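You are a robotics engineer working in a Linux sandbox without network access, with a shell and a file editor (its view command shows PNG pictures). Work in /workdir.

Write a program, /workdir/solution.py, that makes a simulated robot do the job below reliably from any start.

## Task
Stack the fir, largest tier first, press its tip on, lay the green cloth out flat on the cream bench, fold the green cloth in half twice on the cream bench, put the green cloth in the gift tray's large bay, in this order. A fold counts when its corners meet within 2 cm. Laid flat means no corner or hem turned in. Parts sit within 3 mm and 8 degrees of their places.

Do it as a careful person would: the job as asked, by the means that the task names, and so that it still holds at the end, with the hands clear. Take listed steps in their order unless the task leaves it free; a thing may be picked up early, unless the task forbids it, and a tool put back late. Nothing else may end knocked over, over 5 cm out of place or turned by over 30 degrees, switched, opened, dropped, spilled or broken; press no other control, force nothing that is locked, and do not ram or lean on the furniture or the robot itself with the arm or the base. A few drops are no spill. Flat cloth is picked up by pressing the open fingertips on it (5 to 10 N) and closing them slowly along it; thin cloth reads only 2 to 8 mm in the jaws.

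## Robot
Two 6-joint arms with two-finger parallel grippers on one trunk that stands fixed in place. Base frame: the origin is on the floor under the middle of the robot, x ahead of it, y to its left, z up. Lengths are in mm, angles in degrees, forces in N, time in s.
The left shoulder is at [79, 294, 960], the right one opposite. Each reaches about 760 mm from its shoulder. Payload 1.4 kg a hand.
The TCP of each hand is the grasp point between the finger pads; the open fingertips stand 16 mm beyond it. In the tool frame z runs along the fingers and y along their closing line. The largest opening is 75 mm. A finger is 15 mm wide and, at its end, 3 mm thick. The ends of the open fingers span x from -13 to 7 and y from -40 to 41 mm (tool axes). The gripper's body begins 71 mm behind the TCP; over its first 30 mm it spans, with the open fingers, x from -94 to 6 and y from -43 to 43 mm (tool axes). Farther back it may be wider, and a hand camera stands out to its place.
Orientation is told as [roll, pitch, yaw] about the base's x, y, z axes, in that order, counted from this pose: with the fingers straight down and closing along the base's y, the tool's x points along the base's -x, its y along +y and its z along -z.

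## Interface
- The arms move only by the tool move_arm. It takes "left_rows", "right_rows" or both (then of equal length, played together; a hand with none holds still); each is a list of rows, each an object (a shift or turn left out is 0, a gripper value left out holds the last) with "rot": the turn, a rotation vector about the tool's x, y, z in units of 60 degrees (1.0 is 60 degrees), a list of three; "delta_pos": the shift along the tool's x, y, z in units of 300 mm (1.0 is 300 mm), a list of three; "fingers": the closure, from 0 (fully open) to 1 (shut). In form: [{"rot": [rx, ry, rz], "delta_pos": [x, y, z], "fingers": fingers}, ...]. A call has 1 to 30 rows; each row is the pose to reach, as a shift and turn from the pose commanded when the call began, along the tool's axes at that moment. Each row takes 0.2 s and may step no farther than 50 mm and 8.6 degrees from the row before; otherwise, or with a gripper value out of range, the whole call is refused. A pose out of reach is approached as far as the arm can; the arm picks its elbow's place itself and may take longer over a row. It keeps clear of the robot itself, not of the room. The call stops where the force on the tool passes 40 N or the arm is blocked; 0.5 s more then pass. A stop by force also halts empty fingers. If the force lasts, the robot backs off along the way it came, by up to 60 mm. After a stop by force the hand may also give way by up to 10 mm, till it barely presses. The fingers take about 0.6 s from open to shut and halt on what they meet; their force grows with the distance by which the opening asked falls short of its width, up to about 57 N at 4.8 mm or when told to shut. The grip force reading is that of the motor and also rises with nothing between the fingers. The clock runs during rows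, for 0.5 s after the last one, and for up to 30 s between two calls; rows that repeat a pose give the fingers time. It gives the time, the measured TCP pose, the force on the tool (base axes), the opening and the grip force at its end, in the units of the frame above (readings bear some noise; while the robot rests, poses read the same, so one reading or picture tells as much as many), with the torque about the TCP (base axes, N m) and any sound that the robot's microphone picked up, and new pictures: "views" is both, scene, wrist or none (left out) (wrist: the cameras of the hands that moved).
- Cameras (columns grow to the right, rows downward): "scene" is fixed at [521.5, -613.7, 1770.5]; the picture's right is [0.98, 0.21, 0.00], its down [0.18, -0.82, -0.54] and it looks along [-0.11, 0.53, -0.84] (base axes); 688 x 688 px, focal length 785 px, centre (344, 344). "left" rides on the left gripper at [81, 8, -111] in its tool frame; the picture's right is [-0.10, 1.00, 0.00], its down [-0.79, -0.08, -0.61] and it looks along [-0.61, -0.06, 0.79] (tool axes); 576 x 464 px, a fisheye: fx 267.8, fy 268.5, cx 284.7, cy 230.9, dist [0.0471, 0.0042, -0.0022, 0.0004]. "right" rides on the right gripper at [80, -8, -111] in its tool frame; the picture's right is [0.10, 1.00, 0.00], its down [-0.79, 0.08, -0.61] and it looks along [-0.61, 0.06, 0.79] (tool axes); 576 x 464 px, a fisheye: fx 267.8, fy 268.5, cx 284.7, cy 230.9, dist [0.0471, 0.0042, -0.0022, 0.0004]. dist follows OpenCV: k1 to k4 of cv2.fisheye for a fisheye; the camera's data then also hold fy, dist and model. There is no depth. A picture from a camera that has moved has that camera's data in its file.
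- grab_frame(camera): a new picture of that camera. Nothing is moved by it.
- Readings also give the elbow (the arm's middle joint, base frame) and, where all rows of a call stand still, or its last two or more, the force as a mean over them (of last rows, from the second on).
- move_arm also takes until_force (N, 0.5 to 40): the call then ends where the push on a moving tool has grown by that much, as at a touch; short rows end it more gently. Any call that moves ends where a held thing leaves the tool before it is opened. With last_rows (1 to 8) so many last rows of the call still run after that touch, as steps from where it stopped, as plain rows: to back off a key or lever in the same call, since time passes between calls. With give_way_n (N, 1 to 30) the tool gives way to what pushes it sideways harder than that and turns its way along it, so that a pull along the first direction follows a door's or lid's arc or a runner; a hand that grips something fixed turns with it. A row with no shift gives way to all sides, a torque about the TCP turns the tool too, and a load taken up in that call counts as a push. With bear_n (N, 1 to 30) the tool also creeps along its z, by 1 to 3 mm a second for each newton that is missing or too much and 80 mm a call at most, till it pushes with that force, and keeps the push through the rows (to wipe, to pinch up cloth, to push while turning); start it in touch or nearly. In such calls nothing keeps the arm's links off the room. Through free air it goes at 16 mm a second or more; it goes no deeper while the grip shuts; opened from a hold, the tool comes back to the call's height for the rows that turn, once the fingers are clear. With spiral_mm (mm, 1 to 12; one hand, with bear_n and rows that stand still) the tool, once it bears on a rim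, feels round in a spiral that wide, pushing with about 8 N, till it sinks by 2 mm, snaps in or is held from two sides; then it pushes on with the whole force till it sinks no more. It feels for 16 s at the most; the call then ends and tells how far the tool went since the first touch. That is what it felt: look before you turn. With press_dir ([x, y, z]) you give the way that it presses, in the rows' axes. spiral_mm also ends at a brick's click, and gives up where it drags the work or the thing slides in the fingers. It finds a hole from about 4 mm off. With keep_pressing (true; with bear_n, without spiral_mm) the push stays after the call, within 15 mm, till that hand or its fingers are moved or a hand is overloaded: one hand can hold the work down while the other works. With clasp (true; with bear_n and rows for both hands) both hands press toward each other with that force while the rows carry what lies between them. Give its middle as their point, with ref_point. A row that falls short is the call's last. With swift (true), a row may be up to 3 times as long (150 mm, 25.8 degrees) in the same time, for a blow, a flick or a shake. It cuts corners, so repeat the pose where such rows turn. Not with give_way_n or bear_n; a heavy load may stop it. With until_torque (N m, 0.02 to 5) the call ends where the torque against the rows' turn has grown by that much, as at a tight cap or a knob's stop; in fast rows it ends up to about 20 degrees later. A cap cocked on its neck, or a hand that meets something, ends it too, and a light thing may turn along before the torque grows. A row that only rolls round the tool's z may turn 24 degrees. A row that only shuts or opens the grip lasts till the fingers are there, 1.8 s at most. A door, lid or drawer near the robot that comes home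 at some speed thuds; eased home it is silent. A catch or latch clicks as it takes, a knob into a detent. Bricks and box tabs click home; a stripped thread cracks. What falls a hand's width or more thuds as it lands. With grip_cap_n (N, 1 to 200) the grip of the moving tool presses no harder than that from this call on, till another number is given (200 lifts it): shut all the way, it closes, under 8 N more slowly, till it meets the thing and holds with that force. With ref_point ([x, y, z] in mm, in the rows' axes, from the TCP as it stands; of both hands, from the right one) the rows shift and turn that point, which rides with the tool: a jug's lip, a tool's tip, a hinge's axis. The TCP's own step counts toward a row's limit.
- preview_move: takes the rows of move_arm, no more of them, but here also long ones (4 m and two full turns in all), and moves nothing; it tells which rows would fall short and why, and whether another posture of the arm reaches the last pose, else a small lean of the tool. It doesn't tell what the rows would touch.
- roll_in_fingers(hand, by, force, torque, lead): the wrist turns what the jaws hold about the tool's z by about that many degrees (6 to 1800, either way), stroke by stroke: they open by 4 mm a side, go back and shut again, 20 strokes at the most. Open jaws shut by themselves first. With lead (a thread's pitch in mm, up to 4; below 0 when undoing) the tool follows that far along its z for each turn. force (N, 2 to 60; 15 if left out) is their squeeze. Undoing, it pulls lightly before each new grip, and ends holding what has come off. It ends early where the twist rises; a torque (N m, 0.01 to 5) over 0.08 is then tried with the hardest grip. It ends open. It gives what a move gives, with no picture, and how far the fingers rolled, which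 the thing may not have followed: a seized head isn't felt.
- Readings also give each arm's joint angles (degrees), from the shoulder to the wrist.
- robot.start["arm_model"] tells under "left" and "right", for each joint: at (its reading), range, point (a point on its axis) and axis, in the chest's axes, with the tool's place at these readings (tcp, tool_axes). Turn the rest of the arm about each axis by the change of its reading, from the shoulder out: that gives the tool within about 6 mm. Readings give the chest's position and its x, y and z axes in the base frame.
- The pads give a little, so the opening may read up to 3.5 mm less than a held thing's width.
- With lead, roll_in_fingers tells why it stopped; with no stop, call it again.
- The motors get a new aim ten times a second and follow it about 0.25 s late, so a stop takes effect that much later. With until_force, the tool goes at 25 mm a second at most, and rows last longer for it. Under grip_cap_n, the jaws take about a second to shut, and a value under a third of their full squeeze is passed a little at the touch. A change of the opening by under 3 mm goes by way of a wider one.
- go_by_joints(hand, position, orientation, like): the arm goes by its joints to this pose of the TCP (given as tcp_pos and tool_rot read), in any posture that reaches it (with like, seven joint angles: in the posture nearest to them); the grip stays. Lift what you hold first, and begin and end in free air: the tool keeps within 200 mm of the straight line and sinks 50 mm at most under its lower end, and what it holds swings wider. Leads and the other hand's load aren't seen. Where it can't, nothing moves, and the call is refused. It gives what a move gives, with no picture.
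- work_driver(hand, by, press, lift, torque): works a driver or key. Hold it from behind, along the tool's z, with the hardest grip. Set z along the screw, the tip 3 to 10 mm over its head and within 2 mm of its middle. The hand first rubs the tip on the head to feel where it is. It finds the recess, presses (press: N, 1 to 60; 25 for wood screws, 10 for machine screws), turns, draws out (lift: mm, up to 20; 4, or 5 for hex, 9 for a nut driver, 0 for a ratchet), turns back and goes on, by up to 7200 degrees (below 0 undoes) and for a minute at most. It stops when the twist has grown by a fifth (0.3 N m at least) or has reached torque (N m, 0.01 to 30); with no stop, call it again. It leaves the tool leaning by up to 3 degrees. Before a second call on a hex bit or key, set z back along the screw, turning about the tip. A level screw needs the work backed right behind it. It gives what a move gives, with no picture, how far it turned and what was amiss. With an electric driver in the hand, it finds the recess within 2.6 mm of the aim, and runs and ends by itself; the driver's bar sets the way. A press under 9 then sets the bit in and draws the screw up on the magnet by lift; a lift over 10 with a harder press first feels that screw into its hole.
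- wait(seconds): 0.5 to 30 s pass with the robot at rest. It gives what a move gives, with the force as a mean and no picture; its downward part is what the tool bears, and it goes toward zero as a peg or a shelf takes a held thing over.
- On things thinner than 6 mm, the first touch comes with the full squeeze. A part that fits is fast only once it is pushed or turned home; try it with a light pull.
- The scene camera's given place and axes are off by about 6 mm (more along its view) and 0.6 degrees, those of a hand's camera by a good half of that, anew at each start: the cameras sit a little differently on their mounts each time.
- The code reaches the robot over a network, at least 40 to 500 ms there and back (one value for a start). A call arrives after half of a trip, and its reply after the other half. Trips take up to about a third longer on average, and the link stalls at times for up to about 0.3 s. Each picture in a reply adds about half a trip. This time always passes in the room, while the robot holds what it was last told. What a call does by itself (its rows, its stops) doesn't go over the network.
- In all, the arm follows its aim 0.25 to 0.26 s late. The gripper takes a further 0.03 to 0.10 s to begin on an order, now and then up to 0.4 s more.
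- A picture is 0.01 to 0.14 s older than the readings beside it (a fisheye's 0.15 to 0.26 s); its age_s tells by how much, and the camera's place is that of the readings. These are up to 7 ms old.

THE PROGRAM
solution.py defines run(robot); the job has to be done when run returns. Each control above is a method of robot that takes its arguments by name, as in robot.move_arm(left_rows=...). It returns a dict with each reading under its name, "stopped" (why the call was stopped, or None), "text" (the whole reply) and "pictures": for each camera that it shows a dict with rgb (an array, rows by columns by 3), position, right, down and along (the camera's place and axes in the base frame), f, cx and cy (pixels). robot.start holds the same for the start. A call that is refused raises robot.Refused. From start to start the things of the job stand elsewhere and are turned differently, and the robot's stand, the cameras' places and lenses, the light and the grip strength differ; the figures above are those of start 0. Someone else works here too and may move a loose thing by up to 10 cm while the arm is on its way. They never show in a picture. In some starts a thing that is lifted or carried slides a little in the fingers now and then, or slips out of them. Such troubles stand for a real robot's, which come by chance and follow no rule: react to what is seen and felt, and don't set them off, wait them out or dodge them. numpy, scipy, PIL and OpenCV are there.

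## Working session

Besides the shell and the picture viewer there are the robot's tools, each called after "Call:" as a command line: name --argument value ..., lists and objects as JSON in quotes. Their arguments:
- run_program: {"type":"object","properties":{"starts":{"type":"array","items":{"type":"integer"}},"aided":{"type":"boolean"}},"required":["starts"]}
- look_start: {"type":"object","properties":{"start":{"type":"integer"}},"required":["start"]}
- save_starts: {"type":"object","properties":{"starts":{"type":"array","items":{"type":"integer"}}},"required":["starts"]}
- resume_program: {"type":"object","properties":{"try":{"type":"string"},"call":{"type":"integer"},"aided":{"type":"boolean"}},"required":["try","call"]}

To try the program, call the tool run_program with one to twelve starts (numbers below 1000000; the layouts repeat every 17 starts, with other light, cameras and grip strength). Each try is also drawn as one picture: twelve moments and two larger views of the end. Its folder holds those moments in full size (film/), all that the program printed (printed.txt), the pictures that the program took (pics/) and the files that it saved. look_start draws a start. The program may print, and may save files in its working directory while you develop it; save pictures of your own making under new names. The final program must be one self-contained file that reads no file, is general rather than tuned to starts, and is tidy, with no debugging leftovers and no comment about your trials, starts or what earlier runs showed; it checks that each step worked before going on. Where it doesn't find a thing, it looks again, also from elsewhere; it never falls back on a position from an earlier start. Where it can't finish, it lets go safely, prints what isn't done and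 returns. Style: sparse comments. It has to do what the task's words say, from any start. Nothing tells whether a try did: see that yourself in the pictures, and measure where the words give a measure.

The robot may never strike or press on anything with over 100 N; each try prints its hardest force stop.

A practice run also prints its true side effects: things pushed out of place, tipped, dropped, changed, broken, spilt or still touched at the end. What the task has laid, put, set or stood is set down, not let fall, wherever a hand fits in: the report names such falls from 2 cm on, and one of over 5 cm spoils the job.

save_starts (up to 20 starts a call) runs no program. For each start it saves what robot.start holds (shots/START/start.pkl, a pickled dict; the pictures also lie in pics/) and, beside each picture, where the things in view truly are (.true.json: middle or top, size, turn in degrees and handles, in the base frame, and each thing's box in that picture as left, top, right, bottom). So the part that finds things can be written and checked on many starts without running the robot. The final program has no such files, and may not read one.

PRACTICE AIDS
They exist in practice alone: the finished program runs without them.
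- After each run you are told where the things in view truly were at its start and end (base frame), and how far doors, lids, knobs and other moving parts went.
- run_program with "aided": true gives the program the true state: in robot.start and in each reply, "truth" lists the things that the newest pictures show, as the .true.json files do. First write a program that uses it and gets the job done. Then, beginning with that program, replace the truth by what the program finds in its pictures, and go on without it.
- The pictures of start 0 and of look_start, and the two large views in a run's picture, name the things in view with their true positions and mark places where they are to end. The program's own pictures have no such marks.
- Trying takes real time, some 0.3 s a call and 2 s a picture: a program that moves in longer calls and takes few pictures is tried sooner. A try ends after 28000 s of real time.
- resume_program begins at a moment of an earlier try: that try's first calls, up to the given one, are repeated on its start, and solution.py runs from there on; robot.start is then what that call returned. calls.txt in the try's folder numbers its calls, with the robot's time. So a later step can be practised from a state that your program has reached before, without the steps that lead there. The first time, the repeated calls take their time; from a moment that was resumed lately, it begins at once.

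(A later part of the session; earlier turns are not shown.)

```bash
cd /workdir; cat src/f_shape.py src/g_strokes.py src/a_geometry.py
```

```text
# ------------------------------------------------------- the cloth's shape

CLOTH_SIZE = np.array([374.0, 298.0])
HELD_WIDTH = 0.6


def find_outline(views, bench, z):
    """The largest green patch on the bench as counter-clockwise points 2 mm apart, or None.

    Each place is judged by the first view that shows it.
    """
    low = -BENCH_SIZE / 2 - 10
    cells = at(place(bench, grid(low, -low, 1.0)), z)
    green = np.zeros(cells.shape[:2], np.float32)
    for view in views[::-1]:
        green = np.where(view.sample(view.blind, cells), green, view.sample(view.green, cells))
    green = cv2.GaussianBlur(green, (0, 0), 1.0)
    if (green > 0.07).sum() < 8000:
        return None
    mask = np.uint8(green > 0.4 * np.median(green[green > 0.07]))
    mask = cv2.morphologyEx(cv2.morphologyEx(mask, cv2.MORPH_OPEN, np.ones((3, 3))), cv2.MORPH_CLOSE, np.ones((9, 9)))
    contour = max(cv2.findContours(mask, cv2.RETR_EXTERNAL, cv2.CHAIN_APPROX_NONE)[0], key=cv2.contourArea)
    points = gaussian_filter1d(contour[:, 0, ::-1] + low, 1.5, axis=0, mode='wrap')
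    length = np.cumsum(norm(points - np.roll(points, 1, 0)))
    points = np.column_stack([np.interp(np.arange(length[0], length[-1], 2), length, c) for c in points.T])
    return place(bench, points) if area(points) > 8000 else None


def area(polygon):
    return cv2.contourArea(np.float32(polygon))


def centroid(polygon):
    moments = cv2.moments(np.float32(polygon))
    return np.array([moments['m10'], moments['m01']]) / moments['m00']


def depth_in(polygon, point):
    return cv2.pointPolygonTest(np.float32(polygon), tuple(map(float, point)), True)


def outward_normals(outline):
    return -perp(unit(np.roll(outline, -4, 0) - np.roll(outline, 4, 0)))


def fit_sheet(outline, shown, size, expected=None):
    """Corners of the sheet of this size whose hems run along most of the outline; the first side is size[0] long."""
    normals, middle = outward_normals(outline) * shown[:, None], centroid(outline)
    angles, offsets = np.arange(0, 360, 2), np.arange(-120, 121, 2.0)
    facing = heading(angles) @ normals.T > np.cos(np.radians(17))
    reach = heading(angles) @ (outline - middle).T
    shift = heading(angles[:90]) @ (np.zeros(2) if expected is None else expected[:2] - middle)
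    bands = []
    for width in size:
        votes = np.array([np.exp(-((r[f, None] - width / 2 - offsets) / 9) ** 2).sum(0) for r, f in zip(reach, facing)])
        votes = np.sqrt(votes[:90] + 10) + np.sqrt(votes[90:, ::-1] + 10)
        votes -= np.minimum(np.abs(offsets - shift[:, None]) * (0.01 if expected is None else 0.08), 3.5)
        bands.append((votes.max(1), offsets[votes.argmax(1)]))
    skew = wrap(angles[:90, None] - angles[:90] - 90, 180)
    merit = bands[0][0][:, None] + bands[1][0] - (skew / 5) ** 2
    if expected is not None:
        merit -= 3 * (np.abs(wrap(angles[:90, None] - expected[2], 180)) > 45)
    i, j = np.unravel_index(merit.argmax(), merit.shape)
    sign = np.sign(perp(heading(angles[i])) @ heading(angles[j]))
    axes = np.array([heading(angles[i]), sign * heading(angles[j])])
    corners = middle + np.linalg.solve(axes, (box(size) + [bands[0][1][i], sign * bands[1][1][j]]).T).T
    return np.array([hem_crossing(outline, normals, *np.roll(corners, 1 - k, 0)[:3]) for k in range(4)])


def hem_crossing(outline, normals, before, corner, after):
    """Where the two hems would meet, judged from their stretches nearest to the corner."""
    rows, values = [], []
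    for end, side in ((before, 1), (after, -1)):
        u = unit(end - corner)
        n = side * perp(u)
        s, d = (outline - corner) @ u, (outline - corner) @ n
        usable = (normals @ n > 0.94) & (np.abs(d) < 20) & (s > 0) & (s < norm(end - corner))
        A, line = np.column_stack([np.ones(len(s)), s / 100]), np.zeros(2)
        for spread in (15, 8, 5, 4):
            weights = usable * np.exp(-s / 60) / (1 + ((d - A @ line) / spread) ** 4)
            line = np.linalg.solve(A.T @ (A * weights[:, None]) + np.diag([0.01, 0.3]), A.T @ (weights * d))
        rows.append(n - u * line[1] / 100)
        values.append(line[0])
    return corner + np.linalg.solve(rows, values)


class Sheet:
    """The cloth as it lies: its outline, and the corners that it would have if it lay flat."""

    def __init__(self, outline, shown, size, expected=None):
        self.outline, self.shown, self.size = outline, shown, size
        self.corners = fit_sheet(outline, shown, size, expected)
        c = self.corners
        self.frame = np.array([*c.mean(0), bearing(c[1] + c[2] - c[0] - c[3])])
        self.measured = norm(c - np.roll(c, -1, 0)).reshape(2, 2).mean(0)

    def flap(self):
        """Depth and outward normal of the largest corner that the outline lacks, taken to be turned in."""
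        inner = np.array([p for p in self.outline if depth_in(self.corners, p) > -12] + [self.frame[:2]])
        normals = heading(self.frame[2] + np.arange(0, 360, 3))
        depths = (self.corners @ normals.T).max(0) - (inner @ normals.T).max(0)
        return depths.max(), normals[depths.argmax()]

    def facing(self, yaw):
        """The frame and the size, turned by quarter turns to point nearest to a yaw, and the corners in that order."""
        turns = int(round(wrap(yaw - self.frame[2]) / 90))
        frame = np.array([*self.frame[:2], yaw + wrap(self.frame[2] - yaw, 90)])
        return frame, np.roll(self.size, turns), np.roll(self.corners, -turns, 0)

    def spots(self, margin, step):
        """Points on the cloth, at least so far from its outline."""
        points = grid(self.outline.min(0), self.outline.max(0), step).reshape(-1, 2)
        return points[[depth_in(self.outline[::3], point) > margin for point in points]]

    def shows_in(self, view):
        """Whether a hand's view has the outline where it was, rather than somewhere near."""
        points, normals = self.outline[self.shown][::6], outward_normals(self.outline)[self.shown][::6]
        shifts = grid([-120, -120], [121, 121], 8).reshape(-1, 2)
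        green = cv2.morphologyEx(np.uint8(view.green > 0.05), cv2.MORPH_CLOSE, np.ones((15, 15)))
        kind = np.float32(np.where(view.blind | view.gripper, 0, np.where(green, 1, -1)))
        inside, outside = (view.sample(kind, at(points + k * normals + shifts[:, None], BENCH_Z + 2)) for k in (-10, 10))
        fits = (inside - outside > 1.5).sum(1)
        say('   shows', fits.max(), round(fits[norm(shifts) < 20].max() / max(fits.max(), 1), 2))  #dev
        return fits[norm(shifts) < 20].max() >= 0.9 * fits.max() - 3


# ------------------------------------------------------ hands on the cloth

HOVER = 40.0
PINCH_GAP = 50.0
FINGER_WEB = np.array([-90.0, 0.0, -60.0])
TILTS = at(grid([-84, -84], [85, 85], 4).reshape(-1, 2), 0.0)


def touch_pose(xy, R, rise=0.0):
    """The pose whose fingertips are on the cloth at a point of the bench, or so far above it."""
    corner = lowest_corner(R) * (abs(R[2, 0]) > 0.05)
    return at(xy, BENCH_Z + 1 + rise) - corner * [0.6, 0.6, 1], R


def tilted_way(hand, poses):
    """The poses, each tilted as far as the arm needs to reach it."""
    turns = Rotation.from_rotvec(TILTS, degrees=True).as_matrix()
    spare = np.array([slack(hand.side, p, turns @ R) for p, R in (hand.as_read(*pose) for pose in poses)])
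    wanted = np.minimum(np.arange(len(poses)) + 1, 4.5)
    tilts = np.zeros((len(poses), 3))
    for _ in range(3):
        tilts[1:-1] = gaussian_filter1d(tilts, 0.8, axis=0, mode='nearest')[1:-1]
        tilts = TILTS[(np.minimum(spare, wanted[:, None]) - 0.05 * cdist(tilts, TILTS)).argmax(1)]
    return [(p, turn(tilt) @ R) for (p, R), tilt in zip(poses, tilts)]


def stages(*frames):
    """Planar frames some 30 mm apart, through the given ones."""
    legs = [np.linspace(a, b, int(norm((b - a) * [1, 1, 3]) / 30) + 2)[1:] for a, b in zip(frames, frames[1:])]
    return np.vstack([frames[0], *legs])


def arc(start, end):
    """Planar frames that turn evenly about the one pole which takes the start to the end."""
    t, swing = np.linspace(0, 1, len(stages(start, end))), end[2] - start[2]
    chords = norm(end[:2] - start[:2]) * t * np.sinc(t * swing / 360) / np.sinc(swing / 360)
    return at(start[:2] + chords[:, None] * heading(bearing(end - start) + (t - 1) * swing / 2), start[2] + t * swing)


def carried(spots, frames):
    """The tracks of some spots that ride with the frames."""
    return np.stack([place(frame, local(frames[0], spots)) for frame in frames], -2)


def strain(mass, tracks):
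    """How far cloth that moves on some tracks would be ahead of the fingers or beside them, and so apt to bunch."""
    line = np.linspace(tracks[0], tracks[-1], 7)[:, None, :-1]
    steps = np.diff(mass, axis=1)
    front, aside = dot(mass[:, :-1] - line, unit(steps)), dot(mass[:, :-1] - line, perp(unit(steps)))
    return np.sqrt(np.average((np.maximum(front, -0.1 * front) + 0.6 * np.abs(aside)).min(0) ** 2, weights=norm(steps) + 1e-9))


def bite(yaw, slope, slant, spin=-90):
    """Jaws above and below a hem. They point along the yaw, downward by a slope and along the hem by a slant."""
    return attitude(yaw, 90 - slope) @ turn([0, 0, spin]) @ turn([0, -slant, 0])


def jaw_pose(tip, R, gap):
    """The pose and gap at which the lower fingertip is at a point."""
    return tip + gap / 2 * np.sign(R[2, 1]) * R[:, 1], R, gap


def finger_choices(cell, hand, track, swings, apart):
    """Ways for a shut hand's tip along a track, leaning to the side that apart names, as (merit, poses)."""
    tilts = TILTS[(norm(TILTS) < 56) & (TILTS % 8 == 0).all(1)]
    turns, found = Rotation.from_rotvec(tilts, degrees=True).as_matrix(), []
    for yaw in range(-150, 181, 30):
        upright = [attitude(yaw + swing, 0) for swing in np.broadcast_to(swings, len(track))]
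        spare = np.array([np.minimum(*(slack(hand.side, *hand.roughly(at(xy, BENCH_Z + z), turns @ R)) for z in (0, 40)))
                          for xy, R in zip(track, upright)])
        spare[np.array([(turns @ R @ FINGER_WEB)[:, 2] < 16 for R in upright])] = -90
        for splay in (0, 16, 32) if apart.any() else (0,):
            lean = wish = splay * np.cross(UP, at(apart, 0.0))
            for _ in range(2):
                best = (np.minimum(spare, 9) - 0.1 * cdist(lean, tilts)).argmax(1)
                lean = gaussian_filter1d(tilts[best], 0.8, axis=0, mode='nearest')
            if spare[np.arange(len(track)), best].min() < 5:
                continue
            poses = [touch_pose(xy, turn(tilt) @ R) for xy, tilt, R in zip(track, lean, upright)]
            room = min(cell.clearance(hand, *pose, 0, alone=True) for pose in poses)
            if room > 10:
                found.append((0.3 * min(room, 25) - 0.1 * norm(lean).max() - 0.1 * norm(lean - wish).max() - 0.005 * abs(yaw), poses))
    return found


def swept(hand, way):
    """The arm's spheres along a way and over its ends, where they are and where the robot's guard takes them to be."""
    poses = way[::2] + way[-1:] + [(p + HOVER * UP, R) for p, R in (way[0], way[-1])]
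    return [arm_balls(hand.side, *version, 0) for pose in poses for version in (pose, hand.roughly(*pose))]


def finger_ways(cell, tracks, swings=0.0):
    """Give one or two tracks on the bench to the shut hands. Returns their poses, or None."""
    options = []
    for hands in (cell.hands, cell.hands[::-1]):
        if (any(norm(track - SHOULDER[hand.side][:2]).max() > 650 for hand, track in zip(hands, tracks))
                or ((tracks[0] - tracks[-1])[:, 1] * np.sign(SHOULDER[hands[0].side][1])).min() < -10):
            continue
        choices = [[(merit, way, swept(hand, way)) for merit, way in finger_choices(cell, hand, track, swings, unit(track - other))]
                   for hand, track, other in zip(hands, tracks, tracks[::-1])]
        for option in itertools.product(*choices):
            merits, ways, balls = zip(*option)
            room = min(map(ball_gap, *balls)) if len(ways) > 1 else 50
            if room > 25:
                options.append((sum(merits) + 0.2 * min(room, 50), dict(zip(hands, ways))))
    for _, ways in sorted(options, key=lambda option: -option[0]):
        if all(slack(hand.side, *hand.as_read(*pose)) > 2 for hand, way in ways.items() for pose in way):
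            return ways
    return None


def pinch_choices(cell, hand, frames):
    """Rotations with which a hand can pinch along each of some frames, as (merit, first pose, the arm's spheres)."""
    found = []
    for yaw, lean in itertools.product((90, 270), range(-25, 41, 5)):
        poses = [touch_pose(frame, attitude(frame[2] + yaw, lean), rise) for rise in (0, HOVER) for frame in frames]
        spare = min(slack(hand.side, *pose) for pose in poses)
        if spare >= 4 and all(hand.reaches(*pose) for pose in poses):
            room = min(cell.clearance(hand, *pose, PINCH_GAP, alone=True) for pose in poses)
            if room > 10:
                found.append((0.5 * min(spare, 15) + 0.2 * min(room, 25) - 0.1 * abs(lean), poses[0],
                              [arm_balls(hand.side, *pose, PINCH_GAP) for pose in poses]))
    return found


def hoisting_ways(pinches, start, goal, hang):
    """Ways that hoist the cloth till it hangs free, lay it down trailing behind the hands, and draw them out.

    The frames lie midway between the pinches and point along the trailing cloth.
    """
    first, last, back = at(start, 0.0), at(goal, 0.0), at(heading(goal[2]), 0.0)
    top = last + (hang + 35) * back + (hang + 40) * UP
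    knots = [first, at(first + 0.35 * (top - first), top[2]), top, last + (hang - 30) * back + (hang - 25) * UP,
             last + 8 * UP, last - 30 * back + 24 * UP, last - 30 * back + 50 * UP]
    legs = [[first]] + [np.linspace(a, b, int(norm(b - a) / 30) + 2)[1:] for a, b in zip(knots, knots[1:])]
    ends = np.cumsum([len(leg) for leg in legs])[[0, 2, 4, 6]]
    ways = {}
    for hand, (p, R) in pinches.items():
        poses = []
        for k, middle in enumerate(np.vstack(legs), 1):
            about = turn(np.interp(k, [3, ends[1]], [0, wrap(goal[2] - start[2])]) * UP)
            tilt = turn(np.interp(k, ends[1:3], [0, 30]) * np.cross(back, UP))
            poses.append((middle + about @ (p - first), tilt @ about @ R))
        ways[hand] = tilted_way(hand, poses)
    return [{hand: way[a:b] for hand, way in ways.items()} for a, b in zip(ends, ends[1:])]


def passable(cell, ways):
    """Whether both hands have room and reach on ways that they go together."""
    return (all(hand.reaches(*pose) and cell.clearance(hand, *pose, 20, alone=True) > 8
                for hand, way in ways.items() for pose in way)
            and all(ball_gap(*(arm_balls(hand.side, *pose, 20) for hand, pose in zip(ways, poses))) > 12
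                    for poses in zip(*ways.values())))


def plan_hoist(cell, spots, start, goals, hang):
    """The hands' poses for pinching the left and the right spot, and their ways to one of some goals, or None."""
    for goal in goals:
        choices = [pinch_choices(cell, hand, at(carried(spot, [start, goal]), [start[2], goal[2]]))
                   for hand, spot in zip(cell.hands, spots)]
        options = []
        for option in itertools.product(*choices):
            merits, poses, balls = zip(*option)
            room = min(map(ball_gap, *balls))
            if room > 14:
                options.append((sum(merits) + 0.3 * min(room, 30), dict(zip(cell.hands, poses))))
        for _, pinches in sorted(options, key=lambda option: -option[0])[:8]:
            legs = hoisting_ways(pinches, start, goal, hang)
            if all(passable(cell, ways) for ways in legs):
                say('plan', start, goal, [Rotation.from_matrix(R @ DOWN).as_euler('xyz', degrees=True) for _, R in pinches.values()])  #dev
                return pinches, legs
    return None


"""Stack the fir, then flatten and fold the cloth and pack it into the gift tray.

Lengths are in mm and angles in degrees. A hand's pose is the point between
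its fingertips and its rotation matrix.
"""
import copy
import itertools

import cv2
import numpy as np
from scipy.ndimage import gaussian_filter1d, map_coordinates, maximum_filter1d
from scipy.optimize import least_squares, linear_sum_assignment
from scipy.spatial.distance import cdist
from scipy.spatial.transform import Rotation

BENCH_Z = 740.0
BENCH_SIZE = np.array([580.0, 900.0])
TRAY_SIZE = np.array([336.0, 236.0])
TRAY_RIM_Z = BENCH_Z + 30
TRAY_FLOOR_Z = BENCH_Z + 5
BAY_CENTRE = np.array([50.0, 0.0])
BAY_SIZE = 224.0
SMALL_BAY = np.array([-115.0, 0.0]), np.array([94.0, BAY_SIZE])

UP = np.array([0.0, 0.0, 1.0])
DOWN = np.diag([-1.0, 1.0, -1.0])


class Failed(Exception):
    """A step that could not be done."""


# ---------------------------------------------------------------- geometry

def norm(v):
    return np.linalg.norm(v, axis=-1)


def unit(v):
    v = np.asarray(v, float)
    return v / np.maximum(norm(v), 1e-9)[..., None]


def dot(a, b):
    return (a * b).sum(-1)


def perp(v):
    return np.stack([-v[..., 1], v[..., 0]], -1)


def bearing(v):
    v = np.asarray(v)
    return np.degrees(np.arctan2(v[..., 1], v[..., 0]))


def heading(angle):
    return np.stack([np.cos(np.radians(angle)), np.sin(np.radians(angle))], -1)


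def angle_between(a, b):
    return np.degrees(np.arccos(np.clip(a @ b, -1, 1)))


def wrap(angle, period=360):
    return (angle + period / 2) % period - period / 2


def at(xy, z):
    xy = np.asarray(xy, float)[..., :2]
    return np.concatenate([xy, np.broadcast_to(z, xy.shape[:-1])[..., None]], -1)


def turn(vector):
    return cv2.Rodrigues(np.radians(np.asarray(vector, float)))[0]


def turn_of(R):
    return Rotation.from_matrix(R).as_rotvec(degrees=True)


def attitude(yaw, lean):
    """Jaws level; with a positive lean the fingers point along the yaw."""
    return turn([0, 0, yaw]) @ turn([0, -lean, 0]) @ DOWN


def place(frame, points):
    """Points given in a planar frame (x, y, yaw), in the room."""
    points, u = np.asarray(points, float), heading(frame[2])
    return np.asarray(frame[:2]) + points[..., :1] * u + points[..., 1:2] * perp(u)


def local(frame, points):
    d, u = np.asarray(points, float)[..., :2] - frame[:2], heading(frame[2])
    return np.stack([d @ u, d @ perp(u)], -1)


def ahead(frame, distance):
    return np.array([*place(frame, [distance, 0]), frame[2]])


def box(size):
    return np.array([[-1, -1], [1, -1], [1, 1], [-1, 1]]) * np.asarray(size) / 2


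def along(a, b, step, margin=0.0):
    a, b = np.asarray(a, float), np.asarray(b, float)
    length = norm(b - a)
    return a + np.linspace(margin, length - margin, max(2, int(length / step)))[:, None] * unit(b - a)


def sides(polygon, step, margin):
    """Points on a counter-clockwise polygon, with their inward normals."""
    points, inward = [], []
    for a, b in zip(polygon, np.roll(polygon, -1, 0)):
        points.append(along(a, b, step, margin))
        inward.append(np.tile(perp(unit(b - a)), (len(points[-1]), 1)))
    return np.vstack(points), np.vstack(inward)
```

```bash
cd /workdir; cat dev/ed.py dev/xlib.py dev/build.sh dev/state.py dev/x13.py; cat dev/an16.py dev/an14.py
```

```text
def path(f): return '/workdir/'+f if '/' in f else f'/workdir/src/{f}.py'
def sub(f,a,b):
    f=path(f); s=open(f).read(); assert s.count(a)==1,(f,a[:60],s.count(a)); open(f,'w').write(s.replace(a,b))
def between(f,a,b,new):
    f=path(f); s=open(f).read(); assert s.count(a)==1,(f,a,s.count(a)); i=s.index(a); j=s.index(b,i) if b else len(s); open(f,'w').write(s[:i]+new+s[j:])
CAMS = {0: [521.5, -613.7, 1770.5], 1: [372.6, -1211.0, 1659.7], 2: [624.9, -1571.3, 1806.6], 3: [464.9, -1012.9, 1949.3], 4: [541.3, 654.4, 1662.6], 5: [495.0, 741.3, 1519.6], 6: [213.9, -777.4, 1666.1], 7: [552.3, 870.9, 1549.3], 8: [58.1, 837.9, 1484.3], 9: [291.2, -887.2, 1470.5], 10: [572.0, 682.7, 1718.8], 11: [458.2, -754.1, 1652.9], 12: [675.0, 655.3, 1686.7], 13: [506.8, 692.4, 1680.7], 14: [335.0, -895.3, 1414.1], 15: [661.9, -830.5, 1424.7], 16: [613.0, 672.9, 1626.8], 22: [85.1, -712.2, 1690.9], 39: [486.9, -1230.2, 1707.0], 56: [-91.2, -1307.6, 2136.5], 73: [-97.4, -837.8, 1449.9], 90: [569.4, -1301.0, 1577.3], 107: [-257.2, -1306.9, 2057.9], 124: [-84.1, -1197.5, 1610.6], 141: [-38.8, -874.2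, 1444.6], 158: [-80.6, -831.1, 1473.8], 175: [273.8, -999.3, 1409.9], 192: [446.2, -939.5, 1515.1]}
def start_no(robot):
    return min(CAMS, key=lambda s: norm(np.array(CAMS[s]) - robot.start['pictures']['scene']['position']))
def setup(robot, hands=('left', 'right')):
    cell = Cell(robot); cell.learn_room()
    g = robot.truth['gift tray']; tg = np.array([*g['centre'][:2], 0]); cell.W = lambda p: place(cell.tray, local(tg, p))
    cell.post = cell.W(np.array(tg[:2]) + [-115, 50])
    for h in hands: cell.warm_up(getattr(cell, h))
    return cell
def look(cell, tag, aside=True):
    if aside: view = cell.overlook(cell.bench_points())
    else:
        cell.reply = {'pictures': {}}; view = View(cell.picture('scene')).posed(cell.camera.t, cell.camera.R)
    t = cell.robot.truth['green cloth']; P = cell.W(t['own_corners'])
    say('LOOK', tag, np.round(at(P, np.array(t['own_corners'])[:, 2])).astype(int).tolist(), t['lies_open'], t['top_z']); stash(cell, tag, view, corners=P)
    return P
def on_cloth(xy, z, R):
    return at(xy, z + 1) - lowest_corner(R) * [0.6 * (abs(R[2, 0]) > 0.05)] * [1, 1, 0] - lowest_corner(R) * UP, R
def jaws(cell, hand, stations, prefer=0):
    best = -1e9, None
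    for flip in (90, -90):
        for lean in range(-25, 41, 5):
            poses = [on_cloth(xy, z, attitude(b + flip, lean)) for xy, z, b in stations]
            spare = min(slack(hand.side, *hand.as_read(*pose)) for pose in poses)
            room = min(cell.clearance(hand, *pose, 75, alone=True) for pose in poses)
            merit = 0.4 * min(spare, 12) + 5 * min(spare, 0) + min(room, 15) - 0.15 * abs(lean - prefer)
            if merit > best[0]: best = merit, [R for _, R in poses], flip, lean, spare, room
    say('jaws', hand.side, best[2:])
    return best[1]
def hover(cell, hand, xy, R, gap=75):
    cell.travel(hand, *on_cloth(xy, BENCH_Z + 55, R), gap, views='wrist')
    stash(cell, 'hover', cell.glance(hand))
def pinch(cell, spots, gap, force, rows=6, shift=None):
    cell.follow({h: [(*on_cloth(xy, BENCH_Z + 35, R), gap)] for h, (xy, R) in spots.items()})
    aims = cell.press({h: on_cloth(xy, BENCH_Z, R) for h, (xy, R) in spots.items()}, force)
    cell.follow({h: [(*h.pushing(p + (0 if shift is None else t * at(shift[h], 0.)), R, force), gap * (1 - t)) for t in np.linspace(0, 1, rows + 1)[1:]] for h, (p, R) in aims.items()}, rest=1)
    say('PINCH', [h.width for h in spots])
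def wrist(cell, hand, tag):
    view = hand.eye(cell.picture(hand.side)); view.hand = hand.pose; stash(cell, tag, view)
VAR = dict(y0=20, drapes=4, turn=20, most=95, gap=50, taut=0, reach=50, arc=0.42, over=29, less=6, mid=90, open=16,
           land=[(-25, 75, 130), (8, 45, 140), (0, 14, 145)], draw=[(0, 4), (20, 6), (42, 10), (50, 70)],
           corner=45, depth=42, lean=-8, side=0, end=0)
def snap(C, tag):
    cell = C.cell; cell.reply = {'pictures': {}}; view = View(cell.picture('scene')).posed(cell.camera.t, cell.camera.R)
    t = cell.robot.truth.get('green cloth'); say('SNAP', tag, t and np.int32(t['own_corners']).tolist())
    stash(cell, tag, view, raw=np.mean([h.pose[0] for h in cell.hands if h.gap < 1] or [cell.right.pose[0]], 0), half=max(C.size) * .5 + 90)
def seen(cloth, view, tag='look'):
    cell = cloth.cell; t = cell.robot.truth.get('green cloth'); S = cloth.sheet; kw = {}
    say('SHEET', S.frame, [round(S.flap()[0])], np.round(norm(S.corners - np.roll(S.corners, -1, 0))), 'area', round(area(S.outline) / np.prod(S.size), 3))
    if t and 'gift tray' in cell.robot.truth:
        tg = np.array([*cell.robot.truth['gift tray']['centre'][:2], 0]); T = np.array(t['own_corners']); kw['corners'] = P = place(cell.tray, local(tg, T))
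        say('TRUE', np.round(at(P, T[:, 2])).astype(int).tolist(), t['lies_open'], t['top_z'])
    if view.lens is not None: tag = 'close'
    stash(cell, tag, view, centre=S.frame[:2], polys=[S.corners], half=max(S.size) * 0.5 + 80, **kw)
def peek(cloth, hand, tag):
    if VAR.get('peek'): wrist(cloth.cell, hand, tag)
def variant(C, name, *values):
    import zlib
    v = values[zlib.crc32((name + str(np.round(C.cell.robot.start['pictures']['scene']['position']))).encode()) // 7 % len(values)]
    say('NOTE', f'{name[:3]}={v}'); return v
def true_part(cell, part):
    t = cell.robot.truth.get('fir tip' if part is TIP else part.name.replace(' tier', ' fir tier'))
    if not t: return None
    tg = np.array([*cell.robot.truth['gift tray']['centre'][:2], 0])
    return at(place(cell.tray, local(tg, t['centre'])), t['centre'][2]), t['tilt']
#!/bin/bash
cd /workdir
if [ "$1" = final ]; then cat src/[a-z]_*.py | grep -v '#dev$' > solution.py
else cat src/[a-z]_*.py "$@" dev/devtail.py > solution.py; fi
python3 -m py_compile solution.py && wc -l solution.py; date
# state.py SRC RUN:START:CALL ... -> dev/blob.py with the program's state at these calls (replayed offline)
import sys,glob,pickle,base64,zlib,numpy as np
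src=sys.argv[1]; G={'__name__':'x'}
for f in sorted(glob.glob(src+'/[a-z]_*.py')): exec(compile(open(f).read(),f,'exec'),G)
exec(open(glob.glob(src+'/xlib.py')[0] if glob.glob(src+'/xlib.py') else '/workdir/dev/xlib.py').read(),G)
for n in 'say stash step trace'.split(): G[n]=lambda *a,**k:None
G['seen']=lambda *a,**k:None
class Stop(BaseException): pass
class Fake:
    class Refused(Exception): pass
    def __init__(s,log,n): s.log,s.n,s.k,s.start,s.truth=log,n,0,log[0][2],{}
    def __getattr__(s,name):
        def call(**kw):
            if s.k>=s.n: raise Stop
            if name=='go_by_joints' and s.log[s.k+1][0]!=name: raise s.Refused
            s.k+=1; assert s.log[s.k][0]==name,(s.k,name,s.log[s.k][0])
            r=s.log[s.k][2]; return {**r,'pictures':dict(r['pictures'])}
        return call
try: B={}; exec(open('/workdir/dev/blob.py').read().split('\ndef ')[0],B); out=B['STATES']
except FileNotFoundError: out={}
for a in sys.argv[2:]:
    r,st,n=map(int,a.split(':')); log=pickle.load(open(f'/workdir/runs/{r:03d}_start{st}/log.pkl','rb'))
    try: G['run'](Fake(log,n))
    except Stop as e:
        tb=e.__traceback__; L={}
        while tb: L[tb.tb_frame.f_code.co_name]=dict(tb.tb_frame.f_locals); tb=tb.tb_next
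    cell,cloth=L['run']['cell'],L['run']['cloth']
    plain=lambda d:{k:v for k,v in d.items() if isinstance(v,(int,float,np.ndarray,np.number,tuple,str)) and k not in('hands',)}
    S=dict(name=a,cell=plain(cell.__dict__),cam=(cell.camera.t,cell.camera.R),hands=[h.__dict__ for h in cell.hands],cloth=plain(cloth.__dict__),sheet=cloth.sheet and {k:v for k,v in cloth.sheet.__dict__.items() if k!='flaps'},L={k:plain(v) for k,v in L.items() if k not in('<module>','call','drive','follow')})
    out[a]=S; print(a,list(L),{k:list(v) for k,v in S['L'].items()})
open('/workdir/dev/blob.py','w').write(f'''import pickle,base64,zlib
STATES=pickle.loads(zlib.decompress(base64.b64decode({base64.b64encode(zlib.compress(pickle.dumps(out)))!r})))
def restore(robot):
    cell = Cell(robot); cloth = Cloth(cell)
    S = min(STATES.values(), key=lambda S: sum(norm(h['reading'][0] - g.reading[0]) for h, g in zip(S['hands'], cell.hands)))
    cell.__dict__.update(S['cell']); cell.camera = cell.camera.posed(*S['cam']); cloth.__dict__.update(S['cloth']); cell.reply = {{'pictures': {{}}}}
    for h, g in zip(S['hands'], cell.hands): g.__dict__.update(h)
    if S['sheet']: cloth.sheet = Sheet.__new__(Sheet); cloth.sheet.__dict__.update(S['sheet'])
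    for h in cell.hands: h.aim, h.adrift, h.gap = h.reading, True, h.width
    say('RESTORED', S['name'])
    return cell, cloth, S['L']
''')
_take = Cloth.take_crease
def take(self, nose, slope):
    return _take(self, at(place(nose, [0, -22]), nose[2]), slope)
_haul = Cloth.haul
def haul(self, nose, slope, bay):
    return _haul(self, nose, slope, at(place(bay, [0, -10]), bay[2]))
def experiment(robot):
    cell, cloth, L = restore(robot); step('p')
    VAR.update(pack=(90., 32))
    Cloth.take_crease = take; Cloth.haul = haul
    cloth.pack()
# crease grip: tip height, width, and corner offsets (packet frame: u toward crease 2, v toward crease 1) before/after
from lib import *
import re
def rel(T,frame):
    P=T[:,:2]; c=frame[:2]; u=heading(frame[2]); v=perp(u); m=P[:2].mean(0)
    u=u*np.sign((c-m)@u); v=v*np.sign((c-m)@v)
    return ' '.join('%3.0f,%3.0f'%((q-P[1])@u,(q-P[1])@v) for q in P[[0,2,3]])+' <%2.0f>'%cdist(P,P).max()
for run in sys.argv[1:]:
  for d in sorted(glob.glob(f'/workdir/runs/{int(run):03d}_*')):
    L=open(d+'/say.txt').read().split('\n'); stp=''; out=''; last=None; g=None
    for i,l in enumerate(L):
        if l.startswith('STEP'):
            stp=l[5:]
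            if stp=='p': out=rel(*last)+' |'
        if l.startswith('SHEET'): fr=np.array(l[7:l.index(']')].split(),float)
        if l.startswith('TRUE'): last=np.array(eval(l[5:l.index(']]')+2])),fr
        if l.startswith('NOTE') and '=' in l and stp=='p': out+=' '+l[5:]
        if l.startswith('PINCH') and stp=='p':
            j=max(k for k in range(i) if 'shows' in L[k]); tr=[x for x in L[j:i] if x.startswith(' ') and ' r t ' in x]
            z=[float(re.findall(r'\[([^\]]*)\]',x)[0].split()[2]) for x in tr]; F=[float(re.findall(r'\[([^\]]*)\]',x)[2].split()[2]) for x in tr]
            if g is None: out+=rel(*last)+' |'
            g=1; out+=' dz%4.1f F%2.0f w%s%s'%(z[-2]-z[-3],F[-2],l[7:-1],'STOP'*any('stopped' in x for x in tr))
    if g: print(run,d.split('start')[1],out,'|',rel(*last))
# true corners before/after fold 1 in the sheet's frame
from lib import *
for run in sys.argv[1:]:
  for d in sorted(glob.glob(f'/workdir/runs/{int(run):03d}_*')):
    L=open(d+'/say.txt').read().split('\n'); stp=''; T={}; plan=''; w=''
    for l in L:
        if l.startswith('STEP'): stp=l[5:]
        if l.startswith('TRUE'): T[stp]=np.array(eval(l[5:l.index(']]')+2]))
        if l.startswith('plan'): plan=l[5:]
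    if 'f' in T:
        P=T['f']; print(d[-7:], 'B-A',(P[1]-P[0]),'C-D',(P[2]-P[3]), 'BC %.0f AD %.0f'%(norm(P[1]-P[2]),norm(P[0]-P[3])), plan)
```

```bash
cd /workdir; cat dev/devtail.py dev/lib.py dev/rep.py dev/stage.py dev/film.py; ls; ls tries 2>/dev/null | tail -5
```

```text
import pickle, time, traceback
np.set_printoptions(precision=1, suppress=True, linewidth=250, legacy='1.25')
def say(*a):
    import re
    print(re.sub(r'\[ ', '[', re.sub(r'(?<=\S) +', ' ', ' '.join(map(str, a)))), file=open('say.txt', 'a'))
KNOWN = ('stopped', 'text', 'time_s', 'chest', 'truth', 'pictures', 'left_', 'right_', 'left joints', 'right joints')
def trace(cell, hand, n, options):
    r = cell.reply
    extra = {k: v for k, v in r.items() if not k.startswith(KNOWN)}
    say('  .', len(cell.robot.log) - 1, hand.side[0], 't', r['time_s'], 'n', n, hand.pose[0], 'e', hand.reading[0] - hand.aim[0], 'F', hand.force, 'w', hand.width, r['stopped'] or '', extra or '')
class Spy:
    def __init__(self, robot):
        self.robot, self.start, self.Refused = robot, robot.start, robot.Refused
        if 'scene' not in robot.start['pictures']: self.start = {**robot.start, **{k: v for k, v in robot.grab_frame(camera='scene').items() if k in ('pictures', 'truth')}}
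        self.log = [('start', {}, robot.start)]; self.truth = {}; self.keep(self.start); self.stash = []
    def keep(self, r):
        for o in r.get('truth') or []: self.truth[o['name']] = o
    def __getattr__(self, name):
        def call(**kw):
            r = getattr(self.robot, name)(**kw)
            self.log.append((name, kw, {**r, 'pictures': dict(r['pictures'])}))
            if r['pictures']: self.keep(r)
            return r
        return call
STEP = ['']
def step(name): STEP[0] = name; say('STEP', name)
def stash(cell, tag, view=None, **kw):
    cell.robot.stash.append(dict(tag=tag, step=STEP[0], call=len(cell.robot.log) - 1, bench=cell.bench, tray=cell.tray, **({} if view is None else dict(t=view.t, R=view.R, blind=np.packbits(view.blind), hand=getattr(view, 'hand', None))), **kw))
_run = globals().get('experiment') or run
def run(robot):
    spy = Spy(robot); t0 = time.process_time()
    try:
        _run(spy)
    except Exception:
        say(traceback.format_exc()); print(traceback.format_exc().strip().split("\n")[-1][-80:])
    finally:
        say('cpu', time.process_time() - t0)
        pickle.dump(spy.log, open('log.pkl', 'wb')); pickle.dump(spy.stash, open('stash.pkl', 'wb'))
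import glob,pickle,json,sys,time
for _f in sorted(glob.glob('/workdir/src/[a-y]_*.py')): exec(compile(open(_f).read(),_f,'exec'))
np.set_printoptions(precision=1, suppress=True, linewidth=200)
def load(s):
    d=pickle.load(open(f'/workdir/shots/{s}/start.pkl','rb'))
    t={o['name']:o for o in json.load(open(f'/workdir/shots/{s}/pics/000_scene.true.json'))['things']}
    return d,t
def rundir(n): n=str(n).split(':'); return glob.glob(f'/workdir/runs/{int(n[0]):03d}_*'+(f'start{n[1]}' if n[1:] else ''))[0]
def loadlog(n): return pickle.load(open(rundir(n)+'/log.pkl','rb'))
def show(view,pts=(),scale=2,crop=None,gamma=1):
    im=cv2.resize((255*(view.rgb[...,::-1]/255)**gamma).astype(np.uint8),None,fx=scale,fy=scale,interpolation=cv2.INTER_CUBIC)
    for k,P in enumerate(pts):
        P=np.atleast_2d(P)
        for q in (view.project(P) if P.shape[-1]==3 else P): cv2.circle(im,tuple(np.int32((q+0.5)*scale)),1,[(0,0,255),(255,0,255),(0,255,255),(255,255,0)][k%4],-1)
    if crop is not None: x0,y0,x1,y1=[int(scale*int(c)) for c in crop]; im=im[y0:y1,x0:x1]
    return im
def sheet(ims,cols,name='a'):
    H=max(i.shape[0] for i in ims); W=max(i.shape[1] for i in ims)
    ims=[cv2.copyMakeBorder(i,0,H-i.shape[0],0,W-i.shape[1],0) for i in ims]
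    while len(ims)%cols: ims.append(0*ims[0])
    cv2.imwrite(f'/workdir/dev/{name}.jpg',np.vstack([np.hstack(ims[i:i+cols]) for i in range(0,len(ims),cols)]))
def trueview(s,pic=None):
    d,t=load(s); v=View(pic or d['pictures']['scene']); b=np.array([*t['cream bench']['top'][:2],0]); g=np.array([*t['gift tray']['centre'][:2],0])
    P,B=room_edges(b,g,local(g,v.t))
    def draw(x): w=v.moved(x,v.t); return w.project(P),w.normals(P,B)
    x,_,m=fit_edges(v.grey,v.blind,draw,np.diag(np.square([10,10,10,.5,.5,.5])),25)
    return v.moved(x,v.t)
VERB=[0]
def say(*a):
    if VERB[0]: print(*a)
def stash(*a,**k): pass
def step(*a): say(*a)
def trace(*a): pass
def loadstash(n): return pickle.load(open(rundir(n)+'/stash.pkl','rb'))
def stview(log,st,cam=None):
    pics=log[st['call']][2]['pictures']; cam=cam or ('scene' if st.get('hand') is None else min((c for c in pics if c!='scene'),key=lambda c:norm(np.array(pics[c]['position'])-st['t'])))
    v=View(pics[cam]).posed(st['t'],st['R']); v.hand=st.get('hand'); v.blind=np.unpackbits(st['blind'])[:v.blind.size].reshape(v.blind.shape)>0
    return v

# per look: lies_open, skew, corner mismatches; pinch widths in between
from lib import *
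import re
for d in sorted(glob.glob(f'/workdir/runs/{int(sys.argv[1]):03d}_*'),key=lambda d:int(d.split('start')[1].split('_')[0])):
    out=[]
    for l in open(d+'/say.txt'):
        if l.startswith('PINCH'): out.append('w'+l[7:-2].replace(', ','/'))
        if l.startswith('STEP') and l[5] not in 'rc': out.append('|'+l[5:-1])
        if l.startswith('NOTE') and l[5:8] not in ('pee','bay'): out.append(l[5:-1])
        if l.startswith(('rake','rescue')): out.append(l.split()[0].upper())
        if l.startswith('shift'): out.append('S')
        if 'left the tool' in l: out.append('SLIP')
        elif 'stopped in row' in l: out.append('STOP'+l.split()[1])
        if l.startswith('   shows') and float(l.split()[-1])<.5: out.append('sh'+l.split()[-1])
        if l.startswith('TRUE'):
            P=np.array(eval(l[5:l.index(']]')+2]))[:,:2]; o=float(l.split()[-2])
            if o>.95: s=f'[{o} z{float(l.split()[-1])-740:.0f}]'
            elif .42<o<.58 and norm(P[0]-P[3])<70: s=f'[{norm(P[0]-P[3]):.0f},{norm(P[1]-P[2]):.0f}]'
            elif .42<o<.58 and norm(P[0]-P[1])<70: s=f'[{norm(P[0]-P[1]):.0f},{norm(P[3]-P[2]):.0f}]'
            elif o<=.42: s=f'<{cdist(P,P).max():.0f}>'
            else: s=f'[{o}]'
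            if not out or out[-1]!=s: out.append(s)
    print(d.split('start')[1],' '.join(out)[:int((sys.argv[2:] or [330])[0])])
# stage.py RUN SIZE COLS STEP [starts]: the look that ended a step (d flat, f fold1, g fold2, p packed)
from lib import *
run,W,cols,steps=int(sys.argv[1]),int(sys.argv[2]),int(sys.argv[3]),sys.argv[4]
starts=sys.argv[5:] or sorted((d.split('start')[1] for d in glob.glob(f'/workdir/runs/{run:03d}_*')),key=lambda s:int(s.split('_')[0]))
ims=[]
for s in starts:
    n=f'{run}:{s}'; log=loadlog(n); S=loadstash(n)
    for stp in steps:
        L=[st for st in S if st['step']==stp and st['tag']==('look' if stp in 'df' else 'close')]
        if not L: ims.append(np.zeros((W,W,3),np.uint8)); continue
        st=L[-1]; v=stview(log,st); c=st['centre']; h=st['half']-45
        P=at(grid(c-h,c+h,2*h/W)[:W,:W],742.+5*(stp=='p'))[::-1,::-1]
        im=np.stack([v.sample(v.rgb[...,j],P) for j in (2,1,0)],-1); im=np.uint8(np.clip(im*130/np.median(im[W//3:-W//3,W//3:-W//3,1]),0,255)).copy()
        px=lambda q: np.int32(W-1-(np.asarray(q)[...,:2]-c+h)[...,::-1]*W/2/h)
        for nm,q in zip('ABCD',st.get('corners',[])): cv2.circle(im,tuple(px(q)),2,(0,0,255),-1); cv2.putText(im,nm,tuple(px(q)+3),0,.4,(0,0,255),1)
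        cv2.putText(im,f"{s} {stp}",(3,12),0,.4,(255,0,0),1); ims.append(im)
sheet(ims,cols)
from lib import *
# film.py size cols runs... [-t tags]
a=sys.argv[1:]; tags=None
if '-t' in a: tags=a[a.index('-t')+1].split(','); a=a[:a.index('-t')]
W=int(a[0]); ims=[]
for n in a[2:]:
    log=loadlog(n); k=0
    cnt={}
    for st in loadstash(n):
        cnt[st['tag']]=cnt.get(st['tag'],-1)+1; st['tag']+=str(cnt[st['tag']])
        if 't' not in st or (st['tag'][:5] in ('hover','sight') if tags is None else not any(t in (st['tag'],st['tag'].rstrip('0123456789'),st.get('step'),st.get('step','')+'.'+st['tag'].rstrip('0123456789')) for t in tags)): continue
        v=stview(log,st)
        if 'raw' in st:
            c=st['raw']*[1,1,.5]+[0,0,370]; q=v.project(c); h=st.get('half',280)*v.f[0]/norm(c-v.t)
            im=cv2.warpAffine(show(v,scale=1,gamma=.75),np.array([[W/2/h,0,W/2-q[0]*W/2/h],[0,W/2/h,W/2-q[1]*W/2/h]]),(W,W))
        elif v.lens is None or 'centre' in st:
            c=st['centre'] if 'centre' in st else np.mean(st['corners'],0); h=st.get('half',270)
            P=at(grid(c-h,c+h,2*h/W)[:W,:W],742.)[::-1,::-1]
            im=np.uint8(np.clip(1.2*np.stack([v.sample(v.rgb[...,j],P) for j in (2,1,0)],-1),0,255)).copy()
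            px=lambda q: np.int32(W-1-(np.asarray(q)[...,:2]-c+h)[...,::-1]*W/2/h)
            for nm,q in zip('ABCD',st.get('corners',[])): cv2.circle(im,tuple(px(q)),2,(0,0,255),-1); cv2.putText(im,nm,tuple(px(q)+3),0,.4,(0,0,255),1)
            for poly in st.get('polys',[]): cv2.polylines(im,[px(poly)],True,(255,0,255),1)
        else: im=cv2.resize(show(v,scale=1,crop=(130,70,440,380),gamma=.7),(W,W))
        cv2.putText(im,f"{n} {st['tag']}",(3,12),0,.4,(255,0,0),1); ims.append(im); k+=1
    if k>int(a[1])/2:
        while len(ims)%int(a[1]): ims.append(0*ims[0])
sheet(ims,int(a[1]))
__pycache__
dev
pics
runs
shots
solution.py
src
start0
```

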